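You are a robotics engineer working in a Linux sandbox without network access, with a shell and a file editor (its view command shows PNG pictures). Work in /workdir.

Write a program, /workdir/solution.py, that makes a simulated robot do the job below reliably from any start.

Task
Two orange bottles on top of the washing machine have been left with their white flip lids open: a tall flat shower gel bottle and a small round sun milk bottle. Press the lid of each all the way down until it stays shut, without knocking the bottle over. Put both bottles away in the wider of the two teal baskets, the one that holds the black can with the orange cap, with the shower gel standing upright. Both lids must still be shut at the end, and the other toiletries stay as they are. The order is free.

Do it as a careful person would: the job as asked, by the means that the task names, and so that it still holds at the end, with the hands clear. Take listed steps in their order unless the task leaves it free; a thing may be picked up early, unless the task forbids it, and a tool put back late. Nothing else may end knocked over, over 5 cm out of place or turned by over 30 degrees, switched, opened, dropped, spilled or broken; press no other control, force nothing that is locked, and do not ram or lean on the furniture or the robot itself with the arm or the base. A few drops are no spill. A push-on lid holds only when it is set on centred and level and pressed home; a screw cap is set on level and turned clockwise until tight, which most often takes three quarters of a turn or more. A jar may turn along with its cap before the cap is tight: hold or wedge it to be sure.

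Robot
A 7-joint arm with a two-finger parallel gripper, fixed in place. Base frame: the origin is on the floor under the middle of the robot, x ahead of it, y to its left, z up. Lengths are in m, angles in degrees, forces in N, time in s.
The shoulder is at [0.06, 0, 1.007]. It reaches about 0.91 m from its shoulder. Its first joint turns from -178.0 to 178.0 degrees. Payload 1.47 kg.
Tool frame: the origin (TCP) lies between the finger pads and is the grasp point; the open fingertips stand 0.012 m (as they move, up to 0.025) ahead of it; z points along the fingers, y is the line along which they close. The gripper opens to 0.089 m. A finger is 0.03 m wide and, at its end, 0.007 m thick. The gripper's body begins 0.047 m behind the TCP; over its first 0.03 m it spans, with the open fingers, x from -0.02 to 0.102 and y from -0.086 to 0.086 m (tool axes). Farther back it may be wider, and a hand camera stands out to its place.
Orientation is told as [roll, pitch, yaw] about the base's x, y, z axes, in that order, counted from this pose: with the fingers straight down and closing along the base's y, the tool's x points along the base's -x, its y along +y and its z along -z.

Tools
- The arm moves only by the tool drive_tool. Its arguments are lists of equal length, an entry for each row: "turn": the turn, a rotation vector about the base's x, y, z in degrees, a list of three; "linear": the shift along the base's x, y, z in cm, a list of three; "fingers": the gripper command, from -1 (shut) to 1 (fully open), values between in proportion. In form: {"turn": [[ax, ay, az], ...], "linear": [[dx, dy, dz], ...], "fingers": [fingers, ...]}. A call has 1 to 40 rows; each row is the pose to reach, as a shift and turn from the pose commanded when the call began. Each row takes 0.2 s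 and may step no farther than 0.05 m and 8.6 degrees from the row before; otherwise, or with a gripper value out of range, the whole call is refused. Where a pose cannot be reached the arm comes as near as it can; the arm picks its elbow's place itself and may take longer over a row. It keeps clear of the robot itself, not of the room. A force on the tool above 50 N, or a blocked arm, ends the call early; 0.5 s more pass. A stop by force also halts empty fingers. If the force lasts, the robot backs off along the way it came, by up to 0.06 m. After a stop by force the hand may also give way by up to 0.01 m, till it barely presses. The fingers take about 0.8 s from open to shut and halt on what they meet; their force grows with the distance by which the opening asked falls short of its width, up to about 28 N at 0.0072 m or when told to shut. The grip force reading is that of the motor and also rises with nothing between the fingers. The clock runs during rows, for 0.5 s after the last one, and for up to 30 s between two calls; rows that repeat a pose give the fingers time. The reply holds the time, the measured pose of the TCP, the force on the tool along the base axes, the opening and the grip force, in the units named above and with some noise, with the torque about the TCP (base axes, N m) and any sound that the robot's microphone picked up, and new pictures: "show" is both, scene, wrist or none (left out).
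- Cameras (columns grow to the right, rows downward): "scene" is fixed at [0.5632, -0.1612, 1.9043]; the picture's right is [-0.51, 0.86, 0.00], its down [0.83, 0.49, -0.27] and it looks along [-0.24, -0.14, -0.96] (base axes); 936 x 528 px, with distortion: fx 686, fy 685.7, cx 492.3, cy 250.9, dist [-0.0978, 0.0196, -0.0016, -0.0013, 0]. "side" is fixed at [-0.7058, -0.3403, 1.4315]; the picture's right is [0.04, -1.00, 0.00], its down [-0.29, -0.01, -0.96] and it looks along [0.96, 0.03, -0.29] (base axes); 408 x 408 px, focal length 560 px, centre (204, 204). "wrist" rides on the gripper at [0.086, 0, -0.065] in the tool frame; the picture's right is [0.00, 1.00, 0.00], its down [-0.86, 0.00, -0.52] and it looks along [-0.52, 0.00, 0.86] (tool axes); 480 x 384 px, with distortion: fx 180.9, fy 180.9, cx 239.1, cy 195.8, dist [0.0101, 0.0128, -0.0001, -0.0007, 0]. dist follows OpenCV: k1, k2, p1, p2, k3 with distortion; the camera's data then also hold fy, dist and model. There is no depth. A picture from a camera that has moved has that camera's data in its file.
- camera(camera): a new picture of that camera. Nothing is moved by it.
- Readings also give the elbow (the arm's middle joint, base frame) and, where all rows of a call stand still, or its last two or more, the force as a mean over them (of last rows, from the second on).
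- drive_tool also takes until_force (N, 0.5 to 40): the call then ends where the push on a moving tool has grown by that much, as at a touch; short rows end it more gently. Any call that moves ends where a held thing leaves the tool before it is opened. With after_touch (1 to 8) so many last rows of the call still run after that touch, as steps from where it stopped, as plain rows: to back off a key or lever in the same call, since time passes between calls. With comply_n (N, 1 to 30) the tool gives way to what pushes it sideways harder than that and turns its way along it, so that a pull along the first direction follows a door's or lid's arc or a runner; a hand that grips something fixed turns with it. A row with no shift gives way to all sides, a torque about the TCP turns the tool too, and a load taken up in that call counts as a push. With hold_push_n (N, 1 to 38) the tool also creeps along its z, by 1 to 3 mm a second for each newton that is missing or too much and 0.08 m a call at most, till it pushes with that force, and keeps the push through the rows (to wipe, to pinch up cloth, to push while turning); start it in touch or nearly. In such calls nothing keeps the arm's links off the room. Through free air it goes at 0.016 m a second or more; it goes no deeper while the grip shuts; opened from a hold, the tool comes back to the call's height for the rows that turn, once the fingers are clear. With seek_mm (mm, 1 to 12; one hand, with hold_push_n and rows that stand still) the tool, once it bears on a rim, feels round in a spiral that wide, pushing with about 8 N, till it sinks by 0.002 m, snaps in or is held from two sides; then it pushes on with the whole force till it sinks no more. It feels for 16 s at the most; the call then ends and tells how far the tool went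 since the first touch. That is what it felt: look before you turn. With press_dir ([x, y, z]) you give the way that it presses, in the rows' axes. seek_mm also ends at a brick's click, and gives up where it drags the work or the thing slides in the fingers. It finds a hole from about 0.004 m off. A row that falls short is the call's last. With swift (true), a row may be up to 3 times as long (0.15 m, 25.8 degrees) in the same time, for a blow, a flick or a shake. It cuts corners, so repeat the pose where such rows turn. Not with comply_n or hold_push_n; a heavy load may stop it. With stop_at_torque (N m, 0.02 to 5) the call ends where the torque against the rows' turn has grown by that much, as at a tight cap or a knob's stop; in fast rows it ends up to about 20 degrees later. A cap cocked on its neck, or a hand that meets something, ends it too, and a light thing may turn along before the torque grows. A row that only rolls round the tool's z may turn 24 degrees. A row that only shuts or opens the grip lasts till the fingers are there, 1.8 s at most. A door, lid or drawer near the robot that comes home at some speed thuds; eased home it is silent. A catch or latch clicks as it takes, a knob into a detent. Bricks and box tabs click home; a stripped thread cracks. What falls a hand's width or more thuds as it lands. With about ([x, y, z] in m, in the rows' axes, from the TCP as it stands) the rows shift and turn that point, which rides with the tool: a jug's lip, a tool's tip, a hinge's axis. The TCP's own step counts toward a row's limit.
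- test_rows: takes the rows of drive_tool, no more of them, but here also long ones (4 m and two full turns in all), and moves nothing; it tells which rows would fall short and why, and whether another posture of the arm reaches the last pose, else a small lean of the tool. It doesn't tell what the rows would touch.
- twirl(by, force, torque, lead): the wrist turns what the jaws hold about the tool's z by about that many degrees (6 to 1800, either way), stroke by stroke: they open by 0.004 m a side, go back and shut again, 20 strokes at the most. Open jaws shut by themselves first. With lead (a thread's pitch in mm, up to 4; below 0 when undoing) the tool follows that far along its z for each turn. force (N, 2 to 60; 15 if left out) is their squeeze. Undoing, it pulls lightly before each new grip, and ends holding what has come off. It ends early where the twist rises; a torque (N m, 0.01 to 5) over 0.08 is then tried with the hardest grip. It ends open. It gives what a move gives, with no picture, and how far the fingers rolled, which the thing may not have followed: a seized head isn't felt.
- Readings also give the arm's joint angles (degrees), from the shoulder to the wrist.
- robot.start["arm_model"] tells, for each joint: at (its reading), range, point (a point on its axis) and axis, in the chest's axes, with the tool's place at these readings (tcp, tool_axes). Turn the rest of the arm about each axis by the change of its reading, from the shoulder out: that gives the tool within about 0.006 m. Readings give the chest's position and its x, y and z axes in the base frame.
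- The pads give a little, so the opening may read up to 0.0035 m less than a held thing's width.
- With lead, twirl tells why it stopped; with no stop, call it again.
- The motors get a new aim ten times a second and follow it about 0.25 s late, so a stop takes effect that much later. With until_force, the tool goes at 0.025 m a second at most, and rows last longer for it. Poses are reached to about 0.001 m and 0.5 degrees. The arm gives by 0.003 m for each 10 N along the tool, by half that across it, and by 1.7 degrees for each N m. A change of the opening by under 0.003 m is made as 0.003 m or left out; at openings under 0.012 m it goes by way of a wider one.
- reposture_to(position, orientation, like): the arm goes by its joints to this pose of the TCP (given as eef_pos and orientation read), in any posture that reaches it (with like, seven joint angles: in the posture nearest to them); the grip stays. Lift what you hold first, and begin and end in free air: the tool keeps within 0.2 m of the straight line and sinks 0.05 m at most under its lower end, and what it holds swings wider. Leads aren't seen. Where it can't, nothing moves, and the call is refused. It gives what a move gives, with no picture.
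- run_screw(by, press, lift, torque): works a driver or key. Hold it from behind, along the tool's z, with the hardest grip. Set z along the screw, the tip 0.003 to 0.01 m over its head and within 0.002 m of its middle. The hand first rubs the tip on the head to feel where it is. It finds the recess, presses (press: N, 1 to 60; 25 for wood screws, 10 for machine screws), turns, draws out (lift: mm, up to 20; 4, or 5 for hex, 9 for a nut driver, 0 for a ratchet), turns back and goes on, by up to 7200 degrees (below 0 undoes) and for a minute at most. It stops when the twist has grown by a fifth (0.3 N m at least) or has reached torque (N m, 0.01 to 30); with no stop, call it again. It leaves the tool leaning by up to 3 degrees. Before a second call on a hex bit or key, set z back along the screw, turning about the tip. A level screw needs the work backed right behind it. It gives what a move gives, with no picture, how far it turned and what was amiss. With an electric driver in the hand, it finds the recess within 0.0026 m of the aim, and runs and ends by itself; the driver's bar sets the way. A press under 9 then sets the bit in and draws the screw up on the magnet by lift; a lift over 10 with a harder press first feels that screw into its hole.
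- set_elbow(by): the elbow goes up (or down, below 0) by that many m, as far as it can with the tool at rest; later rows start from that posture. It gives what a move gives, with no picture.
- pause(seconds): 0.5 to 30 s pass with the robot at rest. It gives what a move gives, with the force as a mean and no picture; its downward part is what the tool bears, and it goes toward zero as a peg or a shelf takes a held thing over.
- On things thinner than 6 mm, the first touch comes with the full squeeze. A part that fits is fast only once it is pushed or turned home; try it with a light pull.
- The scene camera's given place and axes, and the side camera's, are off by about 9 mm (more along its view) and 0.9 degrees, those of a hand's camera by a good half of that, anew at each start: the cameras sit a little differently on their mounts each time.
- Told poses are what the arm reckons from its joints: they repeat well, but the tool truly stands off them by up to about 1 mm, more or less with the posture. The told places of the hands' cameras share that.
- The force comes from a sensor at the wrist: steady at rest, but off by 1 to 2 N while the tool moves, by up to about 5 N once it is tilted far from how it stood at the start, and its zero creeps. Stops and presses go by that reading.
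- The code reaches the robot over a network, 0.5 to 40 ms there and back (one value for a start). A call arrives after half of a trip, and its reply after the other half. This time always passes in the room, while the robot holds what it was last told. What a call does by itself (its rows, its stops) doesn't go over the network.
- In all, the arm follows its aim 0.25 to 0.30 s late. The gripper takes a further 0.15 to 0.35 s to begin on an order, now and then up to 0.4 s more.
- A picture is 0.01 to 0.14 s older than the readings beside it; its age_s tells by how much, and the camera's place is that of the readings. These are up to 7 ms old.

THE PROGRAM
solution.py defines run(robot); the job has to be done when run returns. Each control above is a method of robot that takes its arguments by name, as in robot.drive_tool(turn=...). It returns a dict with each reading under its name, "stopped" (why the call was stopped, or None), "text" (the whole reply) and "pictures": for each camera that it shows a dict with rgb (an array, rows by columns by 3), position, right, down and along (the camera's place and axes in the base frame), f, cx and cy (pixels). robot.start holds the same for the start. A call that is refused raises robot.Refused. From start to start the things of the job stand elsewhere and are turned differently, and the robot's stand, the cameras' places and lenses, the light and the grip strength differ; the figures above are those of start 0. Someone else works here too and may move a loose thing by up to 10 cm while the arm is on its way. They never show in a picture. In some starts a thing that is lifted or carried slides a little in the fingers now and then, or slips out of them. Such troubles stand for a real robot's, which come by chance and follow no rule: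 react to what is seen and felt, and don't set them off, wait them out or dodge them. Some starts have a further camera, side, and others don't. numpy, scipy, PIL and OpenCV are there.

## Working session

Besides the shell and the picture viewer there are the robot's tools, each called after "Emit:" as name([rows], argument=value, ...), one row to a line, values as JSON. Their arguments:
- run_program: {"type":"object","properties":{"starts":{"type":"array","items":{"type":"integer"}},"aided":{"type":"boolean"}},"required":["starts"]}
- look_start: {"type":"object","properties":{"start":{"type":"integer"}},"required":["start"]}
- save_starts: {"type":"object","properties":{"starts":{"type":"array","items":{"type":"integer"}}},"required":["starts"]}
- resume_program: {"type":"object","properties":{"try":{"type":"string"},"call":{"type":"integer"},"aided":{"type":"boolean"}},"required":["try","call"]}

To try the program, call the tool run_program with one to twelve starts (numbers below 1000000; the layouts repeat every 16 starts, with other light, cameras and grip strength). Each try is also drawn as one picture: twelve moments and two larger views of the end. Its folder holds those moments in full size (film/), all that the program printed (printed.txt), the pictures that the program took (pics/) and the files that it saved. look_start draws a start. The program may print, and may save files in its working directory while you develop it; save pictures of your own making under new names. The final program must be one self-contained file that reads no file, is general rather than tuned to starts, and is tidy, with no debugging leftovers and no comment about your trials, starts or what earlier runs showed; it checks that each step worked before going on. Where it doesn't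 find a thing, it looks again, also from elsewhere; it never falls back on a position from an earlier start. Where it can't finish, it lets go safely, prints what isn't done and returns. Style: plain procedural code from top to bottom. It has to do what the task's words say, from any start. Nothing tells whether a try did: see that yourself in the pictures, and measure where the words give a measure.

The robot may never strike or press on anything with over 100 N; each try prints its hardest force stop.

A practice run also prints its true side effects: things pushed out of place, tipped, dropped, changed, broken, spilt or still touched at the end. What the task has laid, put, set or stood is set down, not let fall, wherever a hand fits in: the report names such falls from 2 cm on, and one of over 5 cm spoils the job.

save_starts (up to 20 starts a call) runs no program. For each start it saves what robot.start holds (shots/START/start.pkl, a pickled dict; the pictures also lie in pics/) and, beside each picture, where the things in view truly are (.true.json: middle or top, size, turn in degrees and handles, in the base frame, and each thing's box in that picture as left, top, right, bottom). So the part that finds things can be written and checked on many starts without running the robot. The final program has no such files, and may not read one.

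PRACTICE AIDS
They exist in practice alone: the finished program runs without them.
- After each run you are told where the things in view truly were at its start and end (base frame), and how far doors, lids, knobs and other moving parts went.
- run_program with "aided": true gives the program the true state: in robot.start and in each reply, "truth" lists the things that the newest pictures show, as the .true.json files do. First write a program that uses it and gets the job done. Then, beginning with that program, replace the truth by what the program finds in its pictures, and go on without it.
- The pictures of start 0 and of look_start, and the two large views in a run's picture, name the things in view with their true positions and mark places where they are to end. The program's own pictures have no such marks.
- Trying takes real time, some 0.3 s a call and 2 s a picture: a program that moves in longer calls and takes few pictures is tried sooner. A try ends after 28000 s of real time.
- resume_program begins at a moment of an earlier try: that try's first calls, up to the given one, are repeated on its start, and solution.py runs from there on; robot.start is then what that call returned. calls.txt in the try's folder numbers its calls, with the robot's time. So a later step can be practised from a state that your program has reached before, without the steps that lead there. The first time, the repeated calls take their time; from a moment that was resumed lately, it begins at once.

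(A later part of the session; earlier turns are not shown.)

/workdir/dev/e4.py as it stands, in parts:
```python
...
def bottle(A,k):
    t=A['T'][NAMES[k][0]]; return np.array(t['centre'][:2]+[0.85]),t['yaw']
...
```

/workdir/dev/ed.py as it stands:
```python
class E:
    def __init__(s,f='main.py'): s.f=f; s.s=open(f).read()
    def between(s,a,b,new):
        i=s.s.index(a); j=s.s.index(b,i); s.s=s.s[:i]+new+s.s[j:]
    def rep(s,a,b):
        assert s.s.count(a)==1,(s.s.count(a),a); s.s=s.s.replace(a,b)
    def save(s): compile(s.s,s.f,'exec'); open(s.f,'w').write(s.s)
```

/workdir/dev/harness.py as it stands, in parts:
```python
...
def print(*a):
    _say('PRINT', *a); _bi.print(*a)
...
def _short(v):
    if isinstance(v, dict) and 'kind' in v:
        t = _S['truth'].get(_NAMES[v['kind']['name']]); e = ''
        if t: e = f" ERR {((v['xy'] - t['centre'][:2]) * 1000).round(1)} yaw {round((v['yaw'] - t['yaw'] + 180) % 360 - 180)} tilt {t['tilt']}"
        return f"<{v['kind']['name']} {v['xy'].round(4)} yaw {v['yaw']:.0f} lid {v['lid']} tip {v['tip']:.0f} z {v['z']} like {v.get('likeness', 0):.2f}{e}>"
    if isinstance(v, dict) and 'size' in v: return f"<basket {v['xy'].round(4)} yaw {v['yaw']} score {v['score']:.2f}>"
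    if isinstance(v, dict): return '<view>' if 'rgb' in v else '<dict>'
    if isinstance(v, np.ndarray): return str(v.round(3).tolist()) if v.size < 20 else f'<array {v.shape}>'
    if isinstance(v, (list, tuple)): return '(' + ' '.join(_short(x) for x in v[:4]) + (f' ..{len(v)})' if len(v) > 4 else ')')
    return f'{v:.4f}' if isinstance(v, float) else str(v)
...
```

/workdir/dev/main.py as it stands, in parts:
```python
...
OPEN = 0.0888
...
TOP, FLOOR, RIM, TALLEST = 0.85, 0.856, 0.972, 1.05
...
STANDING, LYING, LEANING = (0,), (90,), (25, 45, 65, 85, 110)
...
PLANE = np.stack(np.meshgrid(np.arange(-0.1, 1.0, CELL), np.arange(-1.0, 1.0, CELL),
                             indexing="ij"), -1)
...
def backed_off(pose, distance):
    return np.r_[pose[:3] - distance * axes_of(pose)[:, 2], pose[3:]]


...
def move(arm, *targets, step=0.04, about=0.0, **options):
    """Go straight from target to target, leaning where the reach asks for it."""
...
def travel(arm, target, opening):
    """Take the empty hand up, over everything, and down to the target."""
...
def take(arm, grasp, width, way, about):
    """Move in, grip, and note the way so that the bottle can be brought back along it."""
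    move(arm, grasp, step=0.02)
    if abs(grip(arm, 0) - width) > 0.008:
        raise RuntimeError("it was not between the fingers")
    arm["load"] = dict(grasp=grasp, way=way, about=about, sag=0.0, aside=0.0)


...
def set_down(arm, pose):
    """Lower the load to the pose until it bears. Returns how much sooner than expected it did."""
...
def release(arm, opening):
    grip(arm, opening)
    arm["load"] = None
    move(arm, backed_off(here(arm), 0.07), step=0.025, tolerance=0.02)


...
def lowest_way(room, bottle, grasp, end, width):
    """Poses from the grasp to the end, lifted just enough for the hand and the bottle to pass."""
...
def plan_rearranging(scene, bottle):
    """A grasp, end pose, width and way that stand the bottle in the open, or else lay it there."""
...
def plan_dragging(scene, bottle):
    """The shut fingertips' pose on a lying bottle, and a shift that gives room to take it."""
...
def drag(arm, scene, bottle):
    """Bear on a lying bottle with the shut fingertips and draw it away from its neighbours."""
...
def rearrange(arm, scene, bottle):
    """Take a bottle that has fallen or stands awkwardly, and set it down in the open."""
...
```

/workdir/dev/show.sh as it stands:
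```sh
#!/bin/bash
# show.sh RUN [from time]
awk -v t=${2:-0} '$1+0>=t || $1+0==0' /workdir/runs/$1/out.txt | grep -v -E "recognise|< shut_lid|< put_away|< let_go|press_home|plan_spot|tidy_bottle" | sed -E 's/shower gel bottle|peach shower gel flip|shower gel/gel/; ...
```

```bash
cd /workdir/dev; cat > e54.py <<'EOF'
from ed import E
e=E()
e.rep('''    merit, pose, shifts = max(options, key=lambda option: option[0], default=(0, None, None))
    if merit < 0.002:
        raise LookupError("it is where the hand cannot take it")
    return pose, shifts
''','''    merit, *plan = max(options, key=lambda option: option[0], default=[0])
    return plan if merit > 0.002 else None
''')
e.rep('''def drag(arm, scene, bottle):''','''def drag(arm, scene, bottle, pose, shifts):''')
e.rep('''    pose, shifts = plan_dragging(scene, bottle)
    travel''','''    travel''')
e.between('''    if not options:
        return None
    options = sorted''','def plan_dragging','''    best, plan = -1, None
    for merit, grasp, end, width in sorted(options, key=lambda option: -option[0])[:40]:
        way = lowest_way(room, bottle, grasp, end, width)
        merit -= 0.2 * (way[0][2] - grasp[2])
        if merit > best:
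            best, plan = merit, dict(grasp=grasp, end=end, width=width, way=way)
    return plan


''')
e.rep('''"""A grasp, end pose, width and way that stand the bottle in the open, or else lay it there."""''','''"""A grasp and a way that stand the bottle in the open, or else lay it there; or None."""''')
e.rep('''"""The shut fingertips' pose on a lying bottle, and a shift that gives room to take it."""''','''"""A pose of the fingertips on a lying bottle and shifts that give it room; or None."""''')
e.between('def rearrange','def let_go','''def rearrange(arm, scene, bottle):
    """Take a bottle that has fallen or stands awkwardly, and set it down in the open."""
    plan, name = plan_rearranging(scene, bottle), bottle["kind"]["name"]
    hemmed_in = plan is None or plan["way"][0][2] > plan["grasp"][2] + 0.05
    dragging = hemmed_in and bottle["tip"] in LYING and plan_dragging(scene, bottle)
    if dragging:
        drag(arm, scene, bottle, *dragging)
        return
    if plan is None:
        raise LookupError("it is where the hand cannot take it")
    scene["placed"].discard(name)
    grasp, end, opening = plan["grasp"], plan["end"], min(plan["width"] + 0.016, OPEN)
    travel(arm, backed_off(grasp, 0.04), opening)
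    take(arm, grasp, plan["width"], plan["way"], 0.0)
    move(arm, *plan["way"], step=0.025, tolerance=0.01)
    if set_down(arm, end) > 0.03:
        raise RuntimeError("it did not come down as planned")
    scene["bottles"][name].update(xy=end[:2], z=TOP, tip=0, yaw=bottle["yaw"] + end[5] - grasp[5])
    release(arm, opening)


# ---------------------------------------------------------------- the job

''')
e.rep('''# ---------------------------------------------------------------- the job

def tidy_bottle''','def tidy_bottle')
e.rep('''        except RuntimeError as trouble:
            print(f"On the way back''','''        except (RuntimeError, arm["robot"].Refused) as trouble:
            print(f"On the way back''')
e.rep('''np.r_[scene["stands"], PLANE[heights > 0]]''','''np.vstack([*scene["stands"], PLANE[heights > 0]])''')
e.rep('''        except (RuntimeError, arm["robot"].Refused) as trouble:
            print(f"Trouble with the''','''        except (RuntimeError, ValueError, arm["robot"].Refused) as trouble:
            print(f"Trouble with the''')
e.save()
EOF
python e54.py; sed -i "s/return '<view>' if 'rgb' in v else '<dict>'/return '<view>' if 'rgb' in v else _short([v['grasp'], v['end'], v['width'], v['way'][0][2] - v['grasp'][2]]) if 'grasp' in v else '<dict>'/" harness.py; cat main.py harness.py > ../solution.py; python -m pyflakes main.py 2>/dev/null; awk 'length>100{print FILENAME": "FNR": "length}' main.py
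```

```text
main.py: 38: 102
main.py: 566: 101
main.py: 681: 101
main.py: 785: 102
main.py: 863: 101
main.py: 990: 101
main.py: 1016: 103
main.py: 1101: 105
main.py: 1105: 102
main.py: 1129: 101
```

Emit:
run_program(starts=[22,23,24,25,26,27,28,29,30,31], aided=true)

```text
start 22: the program ran to its end; ended at 179 s after 211 calls; force stops 0; side effects: none; picture: runs/017_start22/film.png
truly, at the start (base frame, m): peach shower gel flip lid middle [0.34, -0.397, 1.024], turned to 100.0 degrees (shut 0.0, open 150.0); travel sun milk flip lid middle [0.334, -0.468, 0.944], turned to 100.0 degrees (shut 0.0, open 150.0); shower gel bottle middle [0.359, -0.4, 0.931], turned 83.0 degrees; big teal basket top [0.52, -0.165, 0.856], turned -176.0 degrees; travel bottle middle [0.333, -0.488, 0.891], turned -4.0 degrees; rose body lotion pump middle [0.357, -0.31, 1.037], slid to -0.0 (shut 0.0, open 0.012); mascara cap middle [0.43, -0.144, 0.949], turned -177.0 degrees; mascara cap middle [0.449, -0.211, 0.949], turned -175.0 degrees; cedar shower gel flip lid middle [0.548, -0.241, 1.025], turned to -0.0 degrees (shut 0.0, open 150.0); clay mask tube middle [0.472, -0.132, 0.918], turned 180.0 degrees; mascara tube middle [0.43, -0.144, 0.896], turned -177.0 degrees; toner bottle cap middle [0.608, -0.117, 0.975], turned 121.0 degrees; hair wax jar lid middle [0.494, -0.186, 0.899], turned 117.0 degrees; mascara tube middle [0.449, -0.211, 0.896], turned -175.0 degrees; lotion bottle middle [0.363, -0.312, 0.929], turned -110.0 degrees; storage basket middle [0.52, -0.165, 0.912], turned -176.0 degrees
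truly, at the end (base frame, m): peach shower gel flip lid middle [0.34, -0.397, 1.024], turned to 100.0 degrees (shut 0.0, open 150.0); travel sun milk flip lid middle [0.334, -0.468, 0.944], turned to 100.0 degrees (shut 0.0, open 150.0); shower gel bottle middle [0.359, -0.4, 0.931], turned 83.0 degrees; big teal basket top [0.52, -0.165, 0.856], turned -176.0 degrees; travel bottle middle [0.333, -0.488, 0.891], turned -4.0 degrees; mascara cap middle [0.43, -0.144, 0.949], turned -177.0 degrees; rose body lotion pump middle [0.357, -0.31, 1.037], slid to -0.0 (shut 0.0, open 0.012); mascara cap middle [0.449, -0.211, 0.949], turned -175.0 degrees; clay mask tube middle [0.472, -0.132, 0.918], turned 180.0 degrees; mascara tube middle [0.43, -0.144, 0.896], turned -177.0 degrees; cedar shower gel flip lid middle [0.548, -0.241, 1.025], turned to -0.0 degrees (shut 0.0, open 150.0); hair wax jar lid middle [0.494, -0.186, 0.899], turned 117.0 degrees; mascara tube middle [0.449, -0.211, 0.896], turned -175.0 degrees; toner bottle cap middle [0.608, -0.117, 0.975], turned 121.0 degrees; storage basket middle [0.52, -0.165, 0.912], turned -176.0 degrees; face scrub tube middle [0.475, -0.251, 0.918], turned -176.0 degrees
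truly, parts that move: peach shower gel flip lid turns from 0 (shut) to 150 (open) degrees: 100 at the start, 100 to 100 on the way, 100 at the end; travel sun milk flip lid turns from 0 (shut) to 150 (open) degrees: 100 at the start, 100 to 100 on the way, 100 at the end; rose body lotion pump slides from 0 (shut) to 12 (open) mm: -0 at the start, -0 to -0 on the way, -0 at the end; cedar shower gel flip lid turns from 0 (shut) to 150 (open) degrees: -0 at the start, -0 to -0 on the way, -0 at the end
Trouble with the shower gel: the arm fell short of its aim.
Trouble with the shower gel: the arm fell short of its aim.
Trouble with the shower gel: the arm fell short of its aim.
Trouble with the shower gel: the arm fell short of its aim.
Trouble with the shower gel: the arm fell short of its aim.
Trouble with the shower gel: the arm fell short of its aim.
Trouble with the shower gel: the arm fell short of its aim.
Trouble with the shower gel: the arm fell short of its aim.
Trouble with the shower gel: the arm fell short of its aim.
Trouble with the shower gel: the arm fell short of its aim.
Trouble with the shower gel: the arm fell short of its aim.
Trouble with the shower gel: the arm fell short of its aim.
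Trouble with the shower gel: the arm fell short of its aim.
Trouble with the shower gel: the arm fell short of its aim.
Trouble with the sun milk: the arm fell short of its aim.
Trouble with the sun milk: the arm fell short of its aim.
Trouble with the sun milk: the arm fell short of its aim.
Trouble with the sun milk: the arm fell short of its aim.
Trouble with the sun milk: the arm fell short of its aim.
Trouble with the sun milk: the arm fell short of its aim.
Trouble with the sun milk: the arm fell short of its aim.
Trouble with the sun milk: the arm fell short of its aim.
Trouble with the sun milk: the arm fell short of its aim.
Trouble with the sun milk: the arm fell short of its aim.
Trouble with the sun milk: the arm fell short of its aim.
Trouble with the sun milk: the arm fell short of its aim.
Trouble with the sun milk: the arm fell short of its aim.
Trouble with the sun milk: the arm fell short of its aim.
Not done: the shower gel is not shut and put away.
Not done: the sun milk is not shut and put away.

start 23: the program ran to its end; ended at 320 s after 212 calls; force stops 0; side effects: none; picture: runs/017_start23/film.png
truly, at the start (base frame, m): peach shower gel flip lid middle [0.315, -0.463, 1.024], turned to 100.0 degrees (shut 0.0, open 150.0); travel sun milk flip lid middle [0.327, -0.53, 0.944], turned to 100.0 degrees (shut 0.0, open 150.0); shower gel bottle middle [0.331, -0.451, 0.931], turned 127.0 degrees; big teal basket top [0.554, -0.175, 0.856], turned -176.0 degrees; travel bottle middle [0.335, -0.548, 0.891], turned 22.0 degrees; rose body lotion pump middle [0.391, -0.32, 1.037], slid to -0.0 (shut 0.0, open 0.012); lotion bottle middle [0.397, -0.322, 0.929], turned -110.0 degrees; mascara cap middle [0.483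, -0.221, 0.949], turned -175.0 degrees; mascara cap middle [0.464, -0.154, 0.949], turned -177.0 degrees; cedar shower gel flip lid middle [0.582, -0.251, 1.025], turned to -0.0 degrees (shut 0.0, open 150.0); face scrub tube middle [0.509, -0.262, 0.918], turned -176.0 degrees
truly, at the end (base frame, m): peach shower gel flip lid middle [0.592, -0.108, 1.025], turned to -0.0 degrees (shut 0.0, open 150.0); travel sun milk flip lid middle [0.489, -0.111, 0.945], turned to -0.0 degrees (shut 0.0, open 150.0); shower gel bottle middle [0.592, -0.108, 0.937], turned 114.0 degrees; big teal basket top [0.554, -0.175, 0.856], turned -176.0 degrees; travel bottle middle [0.488, -0.11, 0.897], turned 15.0 degrees; toner bottle cap middle [0.642, -0.127, 0.975], turned 121.0 degrees; cedar shower gel flip lid middle [0.582, -0.251, 1.025], turned to -0.0 degrees (shut 0.0, open 150.0); deodorant can cap middle [0.65, -0.248, 0.992], turned 160.0 degrees; mascara cap middle [0.464, -0.154, 0.949], turned -177.0 degrees; toner bottle middle [0.642, -0.127, 0.919], turned 121.0 degrees; toothpaste tube middle [0.594, -0.202, 0.931], turned -170.0 degrees; mascara cap middle [0.483, -0.221, 0.949], turned -175.0 degrees; clay mask tube middle [0.506, -0.142, 0.918], turned 180.0 degrees; shower gel bottle middle [0.582, -0.252, 0.937], turned -179.0 degrees; storage basket middle [0.554, -0.175, 0.912], turned -176.0 degrees; hair wax jar lid middle [0.528, -0.196, 0.899], turned 117.0 degrees
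truly, parts that move: peach shower gel flip lid turns from 0 (shut) to 150 (open) degrees: 100 at the start, -0 to 100 on the way, -0 at the end; travel sun milk flip lid turns from 0 (shut) to 150 (open) degrees: 100 at the start, -0 to 100 on the way, -0 at the end; rose body lotion pump slides from 0 (shut) to 12 (open) mm: -0 at the start, -0 to -0 on the way, -0 at the end; cedar shower gel flip lid turns from 0 (shut) to 150 (open) degrees: -0 at the start, -0 to -0 on the way, -0 at the end; cedar shower gel flip lid turns from 0 (shut) to 150 (open) degrees: -0 at the start, -0 to -0 on the way, -0 at the end; cedar shower gel flip lid turns from 0 (shut) to 150 (open) degrees: -0 at the start, -0 to -0 on the way, -0 at the end; extra rinse button slides from 0 (shut) to 3 (open) mm: -0 at the start, -0 to -0 on the way, -0 at the end; washer power button slides from 0 (shut) to 3 (open) mm: -0 at the start, -0 to -0 on the way, -0 at the end

start 24: the program ran to its end; ended at 308 s after 200 calls; force stops 0; side effects: none; picture: runs/017_start24/film.png
truly, at the start (base frame, m): peach shower gel flip lid middle [0.378, -0.419, 1.024], turned to 100.0 degrees (shut 0.0, open 150.0); travel sun milk flip lid middle [0.32, -0.606, 0.944], turned to 100.0 degrees (shut 0.0, open 150.0); shower gel bottle middle [0.359, -0.424, 0.931], turned -75.0 degrees; big teal basket top [0.556, -0.175, 0.856], turned -176.0 degrees; travel bottle middle [0.317, -0.586, 0.891], turned -171.0 degrees; rose body lotion pump middle [0.393, -0.32, 1.037], slid to -0.0 (shut 0.0, open 0.012); lotion bottle middle [0.399, -0.322, 0.929], turned -110.0 degrees; mascara cap middle [0.485, -0.221, 0.949], turned -175.0 degrees; toner bottle cap middle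 [0.563, -0.453, 0.975], turned 162.0 degrees; programme dial middle [0.269, -0.315, 0.78], turned to 0.0 degrees (shut 0.0, open 315.0); mascara cap middle [0.466, -0.154, 0.949], turned -177.0 degrees; cedar shower gel flip lid middle [0.584, -0.251, 1.025], turned to -0.0 degrees (shut 0.0, open 150.0); face scrub tube middle [0.511, -0.262, 0.918], turned -176.0 degrees; washer power button middle [0.271, -0.45, 0.753], slid to -0.0 (shut 0.0, open 0.003)
truly, at the end (base frame, m): peach shower gel flip lid middle [0.584, -0.137, 1.025], turned to -0.0 degrees (shut 0.0, open 150.0); travel sun milk flip lid middle [0.491, -0.101, 0.945], turned to -0.0 degrees (shut 0.0, open 150.0); shower gel bottle middle [0.585, -0.137, 0.937], turned -33.0 degrees; big teal basket top [0.556, -0.175, 0.856], turned -176.0 degrees; travel bottle middle [0.491, -0.101, 0.897], turned -153.0 degrees; cedar shower gel flip lid middle [0.584, -0.251, 1.025], turned to -0.0 degrees (shut 0.0, open 150.0); toner bottle cap middle [0.644, -0.127, 0.975], turned 121.0 degrees; deodorant can cap middle [0.652, -0.248, 0.992], turned 160.0 degrees; mascara cap middle [0.466, -0.154, 0.949], turned -177.0 degrees; mascara cap middle [0.485, -0.221, 0.949], turned -175.0 degrees; toothpaste tube middle [0.596, -0.202, 0.931], turned -170.0 degrees; shower gel bottle middle [0.584, -0.252, 0.937], turned -179.0 degrees; toner bottle middle [0.644, -0.127, 0.919], turned 121.0 degrees; clay mask tube middle [0.508, -0.142, 0.918], turned 180.0 degrees; storage basket middle [0.556, -0.175, 0.912], turned -176.0 degrees; hair wax jar lid middle [0.53, -0.196, 0.899], turned 117.0 degrees
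truly, parts that move: peach shower gel flip lid turns from 0 (shut) to 150 (open) degrees: 100 at the start, -0 to 100 on the way, -0 at the end; travel sun milk flip lid turns from 0 (shut) to 150 (open) degrees: 100 at the start, -0 to 100 on the way, -0 at the end; rose body lotion pump slides from 0 (shut) to 12 (open) mm: -0 at the start, -0 to -0 on the way, -0 at the end; programme dial turns from 0 (shut) to 315 (open) degrees: 0 at the start, 0 to 0 on the way, 0 at the end; cedar shower gel flip lid turns from 0 (shut) to 150 (open) degrees: -0 at the start, -0 to -0 on the way, -0 at the end; washer power button slides from 0 (shut) to 3 (open) mm: -0 at the start, -0 to -0 on the way, -0 at the end; cedar shower gel flip lid turns from 0 (shut) to 150 (open) degrees: -0 at the start, -0 to -0 on the way, -0 at the end; cedar shower gel flip lid turns from 0 (shut) to 150 (open) degrees: -0 at the start, -0 to -0 on the way, -0 at the end

start 25: the program ran to its end; ended at 328 s after 211 calls; force stops 0; side effects: none; picture: runs/017_start25/film.png
truly, at the start (base frame, m): peach shower gel flip lid middle [0.361, -0.439, 1.024], turned to 100.0 degrees (shut 0.0, open 150.0); travel sun milk flip lid middle [0.318, -0.526, 0.944], turned to 100.0 degrees (shut 0.0, open 150.0); shower gel bottle middle [0.347, -0.426, 0.931], turned -133.0 degrees; big teal basket top [0.52, -0.136, 0.856], turned -176.0 degrees; travel bottle middle [0.335, -0.536, 0.891], turned 59.0 degrees; rose body lotion pump middle [0.357, -0.281, 1.037], slid to -0.0 (shut 0.0, open 0.012)
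truly, at the end (base frame, m): peach shower gel flip lid middle [0.536, -0.096, 1.025], turned to -0.0 degrees (shut 0.0, open 150.0); travel sun milk flip lid middle [0.455, -0.064, 0.945], turned to -0.0 degrees (shut 0.0, open 150.0); shower gel bottle middle [0.536, -0.096, 0.937], turned -131.0 degrees; big teal basket top [0.52, -0.136, 0.856], turned -176.0 degrees; travel bottle middle [0.454, -0.064, 0.897], turned 144.0 degrees; cedar shower gel flip lid middle [0.548, -0.212, 1.025], turned to -0.0 degrees (shut 0.0, open 150.0); toner bottle cap middle [0.608, -0.088, 0.975], turned 121.0 degrees; deodorant can cap middle [0.616, -0.209, 0.992], turned 160.0 degrees; mascara cap middle [0.43, -0.115, 0.949], turned -177.0 degrees; mascara cap middle [0.449, -0.182, 0.949], turned -175.0 degrees; toothpaste tube middle [0.561, -0.163, 0.931], turned -170.0 degrees; shower gel bottle middle [0.548, -0.213, 0.937], turned -179.0 degrees; toner bottle middle [0.608, -0.088, 0.919], turned 121.0 degrees; clay mask tube middle [0.472, -0.103, 0.918], turned 180.0 degrees; storage basket middle [0.52, -0.136, 0.912], turned -176.0 degrees; hair wax jar lid middle [0.494, -0.157, 0.899], turned 117.0 degrees
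truly, parts that move: peach shower gel flip lid turns from 0 (shut) to 150 (open) degrees: 100 at the start, -0 to 100 on the way, -0 at the end; travel sun milk flip lid turns from 0 (shut) to 150 (open) degrees: 100 at the start, -0 to 100 on the way, -0 at the end; rose body lotion pump slides from 0 (shut) to 12 (open) mm: -0 at the start, -0 to -0 on the way, -0 at the end; cedar shower gel flip lid turns from 0 (shut) to 150 (open) degrees: -0 at the start, -0 to -0 on the way, -0 at the end; cedar shower gel flip lid turns from 0 (shut) to 150 (open) degrees: -0 at the start, -0 to -0 on the way, -0 at the end; volume conditioner flip lid turns from 0 (shut) to 150 (open) degrees: -0 at the start, -0 to -0 on the way, -0 at the end; cedar shower gel flip lid turns from 0 (shut) to 150 (open) degrees: -0 at the start, -0 to -0 on the way, -0 at the end; programme dial turns from 0 (shut) to 315 (open) degrees: 0 at the start, 0 to 0 on the way, 0 at the end

start 26: the program ran to its end; ended at 302 s after 197 calls; force stops 0; side effects: none; picture: runs/017_start26/film.png
truly, at the start (base frame, m): peach shower gel flip lid middle [0.359, -0.479, 1.024], turned to 100.0 degrees (shut 0.0, open 150.0); travel sun milk flip lid middle [0.331, -0.552, 0.944], turned to 100.0 degrees (shut 0.0, open 150.0); shower gel bottle middle [0.34, -0.479, 0.931], turned -90.0 degrees; big teal basket top [0.52, -0.224, 0.856], turned -176.0 degrees; travel bottle middle [0.35, -0.559, 0.891], turned 70.0 degrees; rose body lotion pump middle [0.357, -0.369, 1.037], slid to -0.0 (shut 0.0, open 0.012); lotion bottle middle [0.363, -0.371, 0.929], turned -110.0 degrees
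truly, at the end (base frame, m): peach shower gel flip lid middle [0.548, -0.154, 1.025], turned to -0.0 degrees (shut 0.0, open 150.0); travel sun milk flip lid middle [0.454, -0.163, 0.945], turned to -0.0 degrees (shut 0.0, open 150.0); shower gel bottle middle [0.548, -0.154, 0.937], turned -62.0 degrees; big teal basket top [0.52, -0.224, 0.856], turned -176.0 degrees; travel bottle middle [0.454, -0.162, 0.897], turned 32.0 degrees; toner bottle cap middle [0.608, -0.176, 0.975], turned 121.0 degrees; cedar shower gel flip lid middle [0.548, -0.3, 1.025], turned to -0.0 degrees (shut 0.0, open 150.0); deodorant can cap middle [0.616, -0.297, 0.992], turned 160.0 degrees; mascara cap middle [0.43, -0.203, 0.949], turned -177.0 degrees; mascara cap middle [0.449, -0.27, 0.949], turned -175.0 degrees; toner bottle middle [0.608, -0.176, 0.919], turned 121.0 degrees; toothpaste tube middle [0.56, -0.251, 0.931], turned -170.0 degrees; clay mask tube middle [0.472, -0.192, 0.918], turned -179.0 degrees; shower gel bottle middle [0.548, -0.301, 0.937], turned -179.0 degrees; storage basket middle [0.52, -0.224, 0.912], turned -176.0 degrees; hair wax jar lid middle [0.494, -0.245, 0.899], turned 117.0 degrees
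truly, parts that move: peach shower gel flip lid turns from 0 (shut) to 150 (open) degrees: 100 at the start, -0 to 100 on the way, -0 at the end; travel sun milk flip lid turns from 0 (shut) to 150 (open) degrees: 100 at the start, -0 to 100.1 on the way, -0 at the end; rose body lotion pump slides from 0 (shut) to 12 (open) mm: -0 at the start, -0 to -0 on the way, -0 at the end; cedar shower gel flip lid turns from 0 (shut) to 150 (open) degrees: -0 at the start, -0 to -0 on the way, -0 at the end; cedar shower gel flip lid turns from 0 (shut) to 150 (open) degrees: -0 at the start, -0 to -0 on the way, -0 at the end; cedar shower gel flip lid turns from 0 (shut) to 150 (open) degrees: -0 at the start, -0 to -0 on the way, -0 at the end; volume conditioner flip lid turns from 0 (shut) to 150 (open) degrees: -0 at the start, -0 to -0 on the way, -0 at the end; extra rinse button slides from 0 (shut) to 3 (open) mm: -0 at the start, -0 to -0 on the way, -0 at the end

start 27: the program ran to its end; ended at 338 s after 213 calls; force stops 0; side effects: none; picture: runs/017_start27/film.png
truly, at the start (base frame, m): peach shower gel flip lid middle [0.318, -0.337, 1.024], turned to 100.0 degrees (shut 0.0, open 150.0); travel sun milk flip lid middle [0.419, -0.527, 0.944], turned to 100.0 degrees (shut 0.0, open 150.0); shower gel bottle middle [0.338, -0.338, 0.931], turned 87.0 degrees; big teal basket top [0.576, -0.175, 0.856], turned -176.0 degrees; travel bottle middle [0.4, -0.53, 0.891], turned -81.0 degrees; rose body lotion pump middle [0.413, -0.32, 1.037], slid to -0.0 (shut 0.0, open 0.012); mascara cap middle [0.486, -0.154, 0.949], turned -177.0 degrees; mascara cap middle [0.505, -0.221, 0.949], turned -175.0 degrees; cedar shower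 gel flip lid middle [0.604, -0.251, 1.025], turned to -0.0 degrees (shut 0.0, open 150.0); mascara tube middle [0.486, -0.154, 0.896], turned -177.0 degrees; clay mask tube middle [0.528, -0.142, 0.918], turned 180.0 degrees
truly, at the end (base frame, m): peach shower gel flip lid middle [0.602, -0.131, 1.025], turned to -0.0 degrees (shut 0.0, open 150.0); travel sun milk flip lid middle [0.506, -0.106, 0.945], turned to -0.0 degrees (shut 0.0, open 150.0); shower gel bottle middle [0.601, -0.13, 0.937], turned 46.0 degrees; travel bottle middle [0.506, -0.105, 0.897], turned -23.0 degrees; cedar shower gel flip lid middle [0.604, -0.251, 1.025], turned to -0.0 degrees (shut 0.0, open 150.0); toner bottle cap middle [0.664, -0.127, 0.975], turned 121.0 degrees; deodorant can cap middle [0.672, -0.248, 0.992], turned 160.0 degrees; mascara cap middle [0.486, -0.154, 0.949], turned -177.0 degrees; mascara cap middle [0.505, -0.221, 0.949], turned -175.0 degrees; toothpaste tube middle [0.616, -0.202, 0.931], turned -170.0 degrees; toner bottle middle [0.664, -0.127, 0.919], turned 121.0 degrees; clay mask tube middle [0.528, -0.142, 0.918], turned 180.0 degrees; shower gel bottle middle [0.604, -0.252, 0.937], turned -179.0 degrees; storage basket middle [0.576, -0.175, 0.912], turned -176.0 degrees; hair wax jar lid middle [0.55, -0.196, 0.899], turned 117.0 degrees; deodorant can middle [0.672, -0.248, 0.927], turned 160.0 degrees
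truly, parts that move: peach shower gel flip lid turns from 0 (shut) to 150 (open) degrees: 100 at the start, -0 to 100 on the way, -0 at the end; travel sun milk flip lid turns from 0 (shut) to 150 (open) degrees: 100 at the start, 0 to 100 on the way, -0 at the end; rose body lotion pump slides from 0 (shut) to 12 (open) mm: -0 at the start, -0 to -0 on the way, -0 at the end; cedar shower gel flip lid turns from 0 (shut) to 150 (open) degrees: -0 at the start, -0 to -0 on the way, -0 at the end; extra rinse button slides from 0 (shut) to 3 (open) mm: -0 at the start, -0 to -0 on the way, -0 at the end; washer start button slides from 0 (shut) to 3 (open) mm: -0 at the start, -0 to -0 on the way, -0 at the end; washer power button slides from 0 (shut) to 3 (open) mm: -0 at the start, -0 to -0 on the way, -0 at the end; programme dial turns from 0 (shut) to 315 (open) degrees: 0 at the start, 0 to 0 on the way, 0 at the end

start 28: the program ran to its end; ended at 383 s after 251 calls; force stops 0; side effects: none; picture: runs/017_start28/film.png
truly, at the start (base frame, m): peach shower gel flip lid middle [0.409, -0.332, 1.024], turned to 100.0 degrees (shut 0.0, open 150.0); travel sun milk flip lid middle [0.393, -0.402, 0.944], turned to 100.0 degrees (shut 0.0, open 150.0); shower gel bottle middle [0.39, -0.332, 0.931], turned -90.0 degrees; big teal basket top [0.57, -0.077, 0.856], turned -176.0 degrees; travel bottle middle [0.379, -0.416, 0.891], turned -44.0 degrees; mascara cap middle [0.48, -0.056, 0.949], turned -177.0 degrees; rose body lotion pump middle [0.407, -0.222, 1.037], slid to -0.0 (shut 0.0, open 0.012); mascara cap middle [0.499, -0.123, 0.949], turned -175.0 degrees; clay mask tube middle [0.522, -0.044, 0.918], turned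 180.0 degrees; mascara tube middle [0.48, -0.056, 0.896], turned -177.0 degrees; cedar shower gel flip lid middle [0.598, -0.153, 1.025], turned to -0.0 degrees (shut 0.0, open 150.0); toner bottle cap middle [0.658, -0.029, 0.975], turned 121.0 degrees; mascara tube middle [0.499, -0.123, 0.896], turned -175.0 degrees; hair wax jar lid middle [0.544, -0.098, 0.899], turned 117.0 degrees; storage basket middle [0.57, -0.077, 0.912], turned -176.0 degrees; lotion bottle middle [0.413, -0.224, 0.929], turned -110.0 degrees
truly, at the end (base frame, m): peach shower gel flip lid middle [0.594, -0.036, 1.025], turned to -0.0 degrees (shut 0.0, open 150.0); travel sun milk flip lid middle [0.378, -0.416, 0.939], turned to -0.0 degrees (shut 0.0, open 150.0); shower gel bottle middle [0.594, -0.036, 0.937], turned 46.0 degrees; travel bottle middle [0.379, -0.416, 0.891], turned -44.0 degrees; cedar shower gel flip lid middle [0.598, -0.153, 1.025], turned to -0.0 degrees (shut 0.0, open 150.0); toner bottle cap middle [0.658, -0.029, 0.975], turned 121.0 degrees; deodorant can cap middle [0.666, -0.15, 0.992], turned 160.0 degrees; mascara cap middle [0.48, -0.056, 0.949], turned -177.0 degrees; mascara cap middle [0.499, -0.123, 0.949], turned -175.0 degrees; toothpaste tube middle [0.61, -0.104, 0.931], turned -170.0 degrees; toner bottle middle [0.658, -0.029, 0.919], turned 121.0 degrees; shower gel bottle middle [0.598, -0.154, 0.937], turned -179.0 degrees; clay mask tube middle [0.522, -0.044, 0.918], turned 180.0 degrees; storage basket middle [0.57, -0.077, 0.912], turned -176.0 degrees; hair wax jar lid middle [0.544, -0.098, 0.899], turned 117.0 degrees; deodorant can middle [0.666, -0.15, 0.927], turned 160.0 degrees
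truly, parts that move: peach shower gel flip lid turns from 0 (shut) to 150 (open) degrees: 100 at the start, -0 to 100.2 on the way, -0 at the end; travel sun milk flip lid turns from 0 (shut) to 150 (open) degrees: 100 at the start, -0 to 100 on the way, -0 at the end; rose body lotion pump slides from 0 (shut) to 12 (open) mm: -0 at the start, -0 to -0 on the way, -0 at the end; cedar shower gel flip lid turns from 0 (shut) to 150 (open) degrees: -0 at the start, -0 to -0 on the way, -0 at the end; volume conditioner flip lid turns from 0 (shut) to 150 (open) degrees: -0 at the start, -0 to -0 on the way, -0 at the end; cedar shower gel flip lid turns from 0 (shut) to 150 (open) degrees: -0 at the start, -0 to -0 on the way, -0 at the end; cedar shower gel flip lid turns from 0 (shut) to 150 (open) degrees: -0 at the start, -0 to -0 on the way, -0 at the end; programme dial turns from 0 (shut) to 315 (open) degrees: 0 at the start, 0 to 0 on the way, 0 at the end
No way to go on with the sun milk: no free place for it shows in the basket.
No way to go on with the sun milk: no free place for it shows in the basket.
No way to go on with the sun milk: no free place for it shows in the basket.
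Not done: the sun milk is not shut and put away.

start 29: the program ran to its end; ended at 345 s after 233 calls; force stops 0; side effects: none; picture: runs/017_start29/film.png
truly, at the start (base frame, m): peach shower gel flip lid middle [0.376, -0.391, 1.024], turned to 100.0 degrees (shut 0.0, open 150.0); travel sun milk flip lid middle [0.37, -0.495, 0.944], turned to 100.0 degrees (shut 0.0, open 150.0); shower gel bottle middle [0.357, -0.387, 0.931], turned -102.0 degrees; big teal basket top [0.52, -0.12, 0.856], turned -176.0 degrees; travel bottle middle [0.356, -0.509, 0.891], turned -45.0 degrees; rose body lotion pump middle [0.357, -0.265, 1.037], slid to -0.0 (shut 0.0, open 0.012); lotion bottle middle [0.363, -0.267, 0.929], turned -110.0 degrees; mascara cap middle [0.449, -0.166, 0.949], turned -175.0 degrees; cedar shower gel flip lid middle [0.548, -0.196, 1.025], turned to -0.0 degrees (shut 0.0, open 150.0); toner bottle cap middle [0.527, -0.398, 0.975], turned 162.0 degrees; mascara cap middle [0.43, -0.099, 0.949], turned -177.0 degrees; face scrub tube middle [0.475, -0.207, 0.918], turned -176.0 degrees; mascara tube middle [0.449, -0.166, 0.896], turned -175.0 degrees; cedar shower gel flip lid middle [0.62, -0.389, 1.025], turned to -0.0 degrees (shut 0.0, open 150.0); mascara cap middle [0.566, -0.409, 0.949], turned -169.0 degrees
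truly, at the end (base frame, m): peach shower gel flip lid middle [0.547, -0.052, 1.025], turned to -0.0 degrees (shut 0.0, open 150.0); travel sun milk flip lid middle [0.447, -0.047, 0.945], turned to -0.0 degrees (shut 0.0, open 150.0); shower gel bottle middle [0.547, -0.052, 0.937], turned -108.0 degrees; big teal basket top [0.52, -0.12, 0.856], turned -176.0 degrees; travel bottle middle [0.448, -0.047, 0.897], turned -18.0 degrees; toner bottle cap middle [0.608, -0.072, 0.975], turned 121.0 degrees; cedar shower gel flip lid middle [0.548, -0.196, 1.025], turned to -0.0 degrees (shut 0.0, open 150.0); deodorant can cap middle [0.616, -0.193, 0.992], turned 160.0 degrees; mascara cap middle [0.43, -0.099, 0.949], turned -177.0 degrees; mascara cap middle [0.449, -0.166, 0.949], turned -175.0 degrees; toner bottle middle [0.608, -0.072, 0.919], turned 121.0 degrees; toothpaste tube middle [0.56, -0.147, 0.931], turned -170.0 degrees; clay mask tube middle [0.472, -0.087, 0.918], turned 180.0 degrees; shower gel bottle middle [0.548, -0.197, 0.937], turned -179.0 degrees; storage basket middle [0.52, -0.12, 0.912], turned -176.0 degrees; hair wax jar lid middle [0.494, -0.141, 0.899], turned 117.0 degrees
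truly, parts that move: peach shower gel flip lid turns from 0 (shut) to 150 (open) degrees: 100 at the start, -0 to 100 on the way, -0 at the end; travel sun milk flip lid turns from 0 (shut) to 150 (open) degrees: 100 at the start, -0 to 100 on the way, -0 at the end; rose body lotion pump slides from 0 (shut) to 12 (open) mm: -0 at the start, -0 to -0 on the way, -0 at the end; cedar shower gel flip lid turns from 0 (shut) to 150 (open) degrees: -0 at the start, -0 to -0 on the way, -0 at the end; cedar shower gel flip lid turns from 0 (shut) to 150 (open) degrees: -0 at the start, -0 to -0 on the way, -0 at the end; cedar shower gel flip lid turns from 0 (shut) to 150 (open) degrees: -0 at the start, -0 to -0 on the way, -0 at the end; volume conditioner flip lid turns from 0 (shut) to 150 (open) degrees: -0 at the start, -0 to -0 on the way, -0 at the end; programme dial turns from 0 (shut) to 315 (open) degrees: 0 at the start, 0 to 0 on the way, 0 at the end
No way to go on with the sun milk: there is no room for the hand above it.

start 30: the program ran to its end; ended at 296 s after 195 calls; force stops 0; side effects: none; picture: runs/017_start30/film.png
truly, at the start (base frame, m): peach shower gel flip lid middle [0.345, -0.348, 1.024], turned to 100.0 degrees (shut 0.0, open 150.0); travel sun milk flip lid middle [0.341, -0.546, 0.944], turned to 100.0 degrees (shut 0.0, open 150.0); shower gel bottle middle [0.364, -0.344, 0.931], turned 101.0 degrees; big teal basket top [0.52, -0.096, 0.856], turned -176.0 degrees; travel bottle middle [0.336, -0.527, 0.891], turned -164.0 degrees; rose body lotion pump middle [0.357, -0.241, 1.037], slid to -0.0 (shut 0.0, open 0.012); lotion bottle middle [0.363, -0.243, 0.929], turned -110.0 degrees
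truly, at the end (base frame, m): peach shower gel flip lid middle [0.539, -0.048, 1.025], turned to -0.0 degrees (shut 0.0, open 150.0); travel sun milk flip lid middle [0.459, -0.018, 0.945], turned to -0.0 degrees (shut 0.0, open 150.0); shower gel bottle middle [0.539, -0.048, 0.937], turned 43.0 degrees; big teal basket top [0.52, -0.096, 0.856], turned -176.0 degrees; travel bottle middle [0.459, -0.019, 0.897], turned -161.0 degrees; cedar shower gel flip lid middle [0.548, -0.172, 1.025], turned to -0.0 degrees (shut 0.0, open 150.0); toner bottle cap middle [0.608, -0.048, 0.975], turned 121.0 degrees; deodorant can cap middle [0.616, -0.169, 0.992], turned 160.0 degrees; mascara cap middle [0.43, -0.075, 0.949], turned -177.0 degrees; mascara cap middle [0.449, -0.142, 0.949], turned -175.0 degrees; toothpaste tube middle [0.561, -0.123, 0.931], turned -170.0 degrees; toner bottle middle [0.608, -0.048, 0.919], turned 121.0 degrees; clay mask tube middle [0.472, -0.063, 0.918], turned 180.0 degrees; shower gel bottle middle [0.548, -0.173, 0.937], turned -179.0 degrees; storage basket middle [0.52, -0.096, 0.912], turned -176.0 degrees; hair wax jar lid middle [0.494, -0.117, 0.899], turned 117.0 degrees
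truly, parts that move: peach shower gel flip lid turns from 0 (shut) to 150 (open) degrees: 100 at the start, -0 to 100 on the way, -0 at the end; travel sun milk flip lid turns from 0 (shut) to 150 (open) degrees: 100 at the start, -0 to 100 on the way, -0 at the end; rose body lotion pump slides from 0 (shut) to 12 (open) mm: -0 at the start, -0 to -0 on the way, -0 at the end; cedar shower gel flip lid turns from 0 (shut) to 150 (open) degrees: -0 at the start, -0 to -0 on the way, -0 at the end; cedar shower gel flip lid turns from 0 (shut) to 150 (open) degrees: -0 at the start, -0 to -0 on the way, -0 at the end; cedar shower gel flip lid turns from 0 (shut) to 150 (open) degrees: -0 at the start, -0 to -0 on the way, -0 at the end; programme dial turns from 0 (shut) to 315 (open) degrees: 0 at the start, 0 to 0 on the way, 0 at the end; volume conditioner flip lid turns from 0 (shut) to 150 (open) degrees: -0 at the start, -0 to -0 on the way, -0 at the end

start 31: the program ran to its end; ended at 309 s after 205 calls; force stops 0; side effects: none; picture: runs/017_start31/film.png
truly, at the start (base frame, m): peach shower gel flip lid middle [0.348, -0.458, 1.024], turned to 100.0 degrees (shut 0.0, open 150.0); travel sun milk flip lid middle [0.358, -0.553, 0.944], turned to 100.0 degrees (shut 0.0, open 150.0); shower gel bottle middle [0.331, -0.448, 0.931], turned -121.0 degrees; travel bottle middle [0.352, -0.534, 0.891], turned -162.0 degrees; rose body lotion pump middle [0.357, -0.314, 1.037], slid to -0.0 (shut 0.0, open 0.012)
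truly, at the end (base frame, m): peach shower gel flip lid middle [0.546, -0.137, 1.025], turned to -0.0 degrees (shut 0.0, open 150.0); travel sun milk flip lid middle [0.457, -0.095, 0.945], turned to -0.0 degrees (shut 0.0, open 150.0); shower gel bottle middle [0.546, -0.136, 0.937], turned -26.0 degrees; big teal basket top [0.52, -0.169, 0.856], turned -176.0 degrees; travel bottle middle [0.457, -0.096, 0.897], turned -150.0 degrees; cedar shower gel flip lid middle [0.548, -0.245, 1.025], turned to -0.0 degrees (shut 0.0, open 150.0); toner bottle cap middle [0.608, -0.121, 0.975], turned 121.0 degrees; deodorant can cap middle [0.616, -0.242, 0.992], turned 160.0 degrees; mascara cap middle [0.43, -0.148, 0.949], turned -177.0 degrees; mascara cap middle [0.449, -0.215, 0.949], turned -175.0 degrees; toothpaste tube middle [0.56, -0.196, 0.931], turned -170.0 degrees; shower gel bottle middle [0.548, -0.246, 0.937], turned -179.0 degrees; toner bottle middle [0.608, -0.121, 0.919], turned 121.0 degrees; clay mask tube middle [0.472, -0.136, 0.918], turned 180.0 degrees; storage basket middle [0.52, -0.169, 0.912], turned -176.0 degrees; hair wax jar lid middle [0.494, -0.19, 0.899], turned 117.0 degrees
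truly, parts that move: peach shower gel flip lid turns from 0 (shut) to 150 (open) degrees: 100 at the start, -0 to 100 on the way, -0 at the end; travel sun milk flip lid turns from 0 (shut) to 150 (open) degrees: 100 at the start, -0 to 100 on the way, -0 at the end; rose body lotion pump slides from 0 (shut) to 12 (open) mm: -0 at the start, -0 to -0 on the way, -0 at the end; cedar shower gel flip lid turns from 0 (shut) to 150 (open) degrees: -0 at the start, -0 to -0 on the way, -0 at the end; cedar shower gel flip lid turns from 0 (shut) to 150 (open) degrees: -0 at the start, -0 to -0 on the way, -0 at the end; cedar shower gel flip lid turns from 0 (shut) to 150 (open) degrees: -0 at the start, -0 to -0 on the way, -0 at the end; volume conditioner flip lid turns from 0 (shut) to 150 (open) degrees: -0 at the start, -0 to -0 on the way, -0 at the end; extra rinse button slides from 0 (shut) to 3 (open) mm: -0 at the start, -0 to -0 on the way, -0 at the end
```

```bash
cd /workdir/dev; head -12 ../runs/017_start22/out.txt | cut -c1-330; head -12 ../runs/017_start22/calls.txt | cut -c1-250; echo; ./show.sh 017_start28 200 | tail -22; ./show.sh 017_start29 270 | tail -12
```

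```text
   4.6    SHORT ["out of reach, approached as far as the arm can: row 12 (row 12: the arm would meet the robot's body; short by 0.005 m and 6.0 degrees)"] [128.6, -76.3, -17.5, 90.9, -49.9, 157.1, -174.7]
   5.6    SHORT ["out of reach, approached as far as the arm can: row 2 (row 2: the arm would meet the robot's body; short by 0.005 m and 5.0 degrees)"] [128.6, -76.2, -17.7, 90.8, -49.7, 157.1, -174.7]
   6.5    SHORT ["out of reach, approached as far as the arm can: row 2 (row 2: the arm would meet the robot's body; short by 0.005 m and 6.0 degrees)"] [128.5, -76.0, -18.0, 90.8, -49.8, 157.2, -174.4]
   8.4  PRINT Trouble with the shower gel: the arm fell short of its aim.
  10.1  < let_go None 
  13.8  PRINT Trouble with the shower gel: the arm fell short of its aim.
  15.5  < let_go None 
  21.0  PRINT Trouble with the shower gel: the arm fell short of its aim.
  22.7  < let_go None 
  26.4  PRINT Trouble with the shower gel: the arm fell short of its aim.
  28.1  < let_go None 
  33.4  PRINT Trouble with the shower gel: the arm fell short of its aim.
1 0.1 s camera
2 4.6 s drive_tool
3 5.6 s drive_tool
4 6.5 s drive_tool
5 7.5 s drive_tool
6 8.4 s drive_tool
7 9.4 s drive_tool
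8 10.1 s drive_tool
9 10.9 s drive_tool
10 11.6 s drive_tool
11 12.3 s drive_tool
12 13.1 s drive_tool

 222.7 < find_bottle <milk [ 0.3787 -0.4162] yaw 318 lid 100 tip 0 z 0.85 like 0.83 ERR [-0.3 -0.2] yaw 2 tilt 0> cpu 7
 244.3 TRUTH lid milk lid 51.5
 253.7 TRUTH lid milk lid 8.6
 255.8 < feel_lid 0.0149 
 262.5 TRUTH lid milk lid 1.1
 263.6 call drive_tool ['heard: click'] [0.3762, -0.4231, 0.9694] [-3.2, 1.5, 24.8] 0.0
 267.1 < feel_lid 0.0122 
 280.5 PRINT No way to go on with the milk: no free place for it shows in the basket.
 299.3 < find_bottle <milk [ 0.3789 -0.4161] yaw 318 lid 0 tip 0 z 0.85 like 0.84 ERR [-0.1 -0.1] yaw 2 tilt 0> 
 307.8 < feel_lid 0.0121 
 322.5 PRINT No way to go on with the milk: no free place for it shows in the basket.
 341.6 < find_bottle <milk [ 0.3789 -0.4161] yaw 318 lid 0 tip 0 z 0.85 like 0.84 ERR [-0.1 -0.1] yaw 2 tilt 0> 
 350.6 < feel_lid 0.0121 
 365.2 PRINT No way to go on with the milk: no free place for it shows in the basket.
 382.9 PRINT Not done: the milk is not shut and put away.
 382.9 END joints [ 82.7 42. 43.4 124.6 27.2 112.6 146.8]
 275.2 TRUTH moved milk [0.354, -0.513, 0.891] -> [0.448, -0.046, 1.086] -19.0 1
 275.2 slide 0.0 0.006 true [-0.002 0. 0.003] w 0.0236
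 277.8 TRUTH moved milk [0.448, -0.046, 1.086] -> [0.448, -0.046, 0.924] -18.0 1
 279.8 TRUTH moved milk [0.448, -0.046, 0.924] -> [0.448, -0.046, 0.897] -18.0 1
 279.8 < set_down -0.0026 
 282.4 PRINT No way to go on with the milk: there is no room for the hand above it.
 322.1 < find_bottle <milk [ 0.4468 -0.047 ] yaw 326 lid 0 tip 0 z 0.856 like 0.84 ERR [-1.2 0. ] yaw -16 tilt 0> 
 329.6 < feel_lid 0.0120 
 344.9 END joints [ 77. 43.3 49.9 134.7 33.5 112.9 148.7]
```

View /workdir/runs/017_start22/film.png

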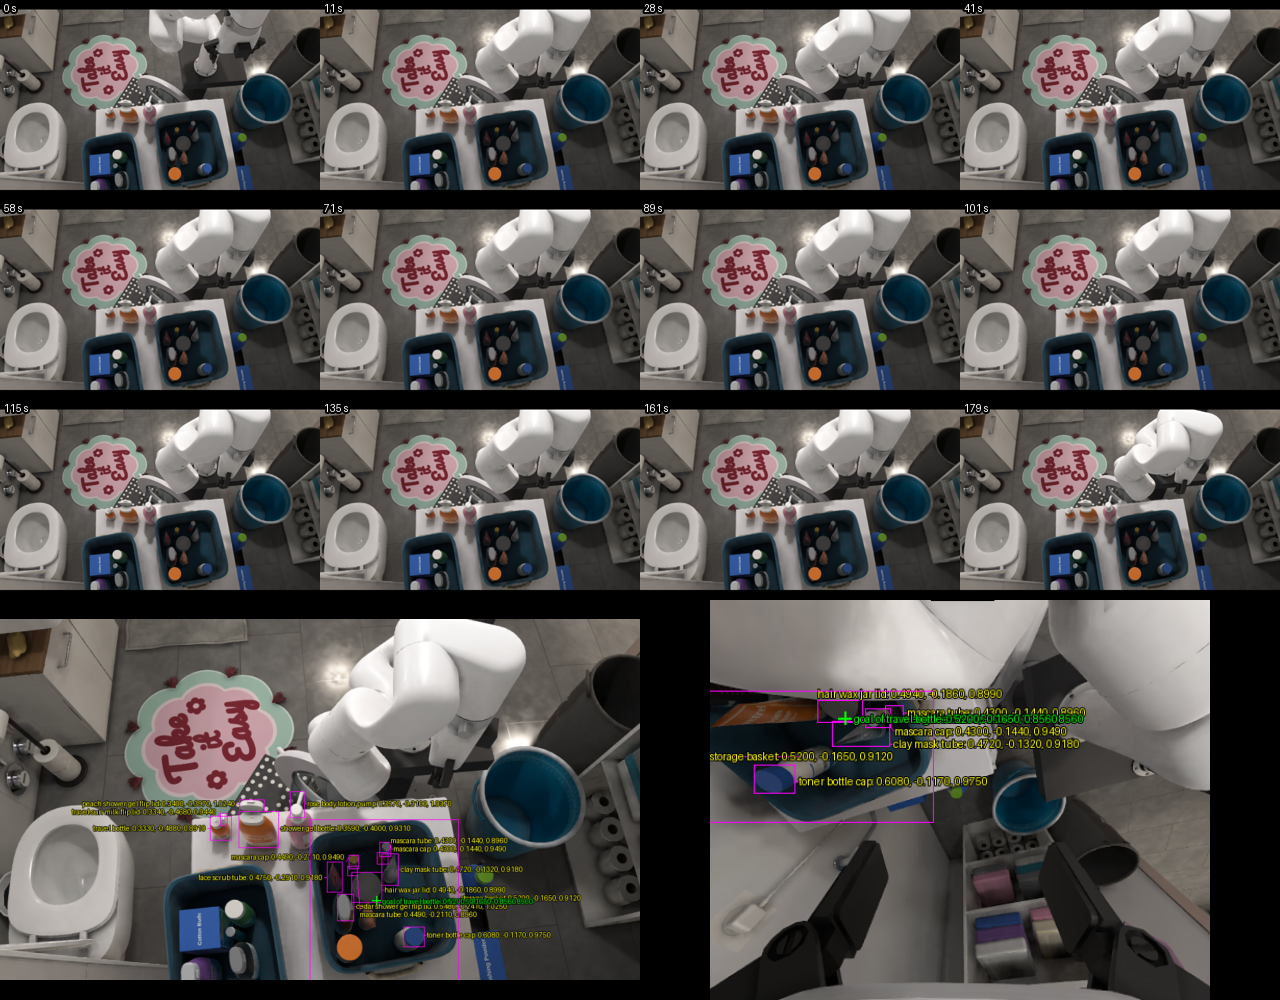

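Emit:
save_starts(starts=[22,38,54,70,100,101,102,103,104,105,106,107,108,109,110,111,112,113,114,115])

```text
shots/22: start.pkl, pics/000_scene.true.json, pics/000_wrist.true.json, pics/000_side.true.json
shots/38: start.pkl, pics/000_scene.true.json, pics/000_wrist.true.json, pics/000_side.true.json
shots/54: start.pkl, pics/000_scene.true.json, pics/000_wrist.true.json, pics/000_side.true.json
shots/70: start.pkl, pics/000_scene.true.json, pics/000_wrist.true.json, pics/000_side.true.json
shots/100: start.pkl, pics/000_scene.true.json, pics/000_wrist.true.json, pics/000_side.true.json
shots/101: start.pkl, pics/000_scene.true.json, pics/000_wrist.true.json, pics/000_side.true.json
shots/102: start.pkl, pics/000_scene.true.json, pics/000_wrist.true.json, pics/000_side.true.json
shots/103: start.pkl, pics/000_scene.true.json, pics/000_wrist.true.json, pics/000_side.true.json
shots/104: start.pkl, pics/000_scene.true.json, pics/000_wrist.true.json, pics/000_side.true.json
shots/105: start.pkl, pics/000_scene.true.json, pics/000_wrist.true.json, pics/000_side.true.json
shots/106: start.pkl, pics/000_scene.true.json, pics/000_wrist.true.json, pics/000_side.true.json
shots/107: start.pkl, pics/000_scene.true.json, pics/000_wrist.true.json, pics/000_side.true.json
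shots/108: start.pkl, pics/000_scene.true.json, pics/000_wrist.true.json, pics/000_side.true.json
shots/109: start.pkl, pics/000_scene.true.json, pics/000_wrist.true.json, pics/000_side.true.json
shots/110: start.pkl, pics/000_scene.true.json, pics/000_wrist.true.json, pics/000_side.true.json
shots/111: start.pkl, pics/000_scene.true.json, pics/000_wrist.true.json, pics/000_side.true.json
shots/112: start.pkl, pics/000_scene.true.json, pics/000_wrist.true.json, pics/000_side.true.json
shots/113: start.pkl, pics/000_scene.true.json, pics/000_wrist.true.json, pics/000_side.true.json
shots/114: start.pkl, pics/000_scene.true.json, pics/000_wrist.true.json, pics/000_side.true.json
shots/115: start.pkl, pics/000_scene.true.json, pics/000_wrist.true.json, pics/000_side.true.json
```

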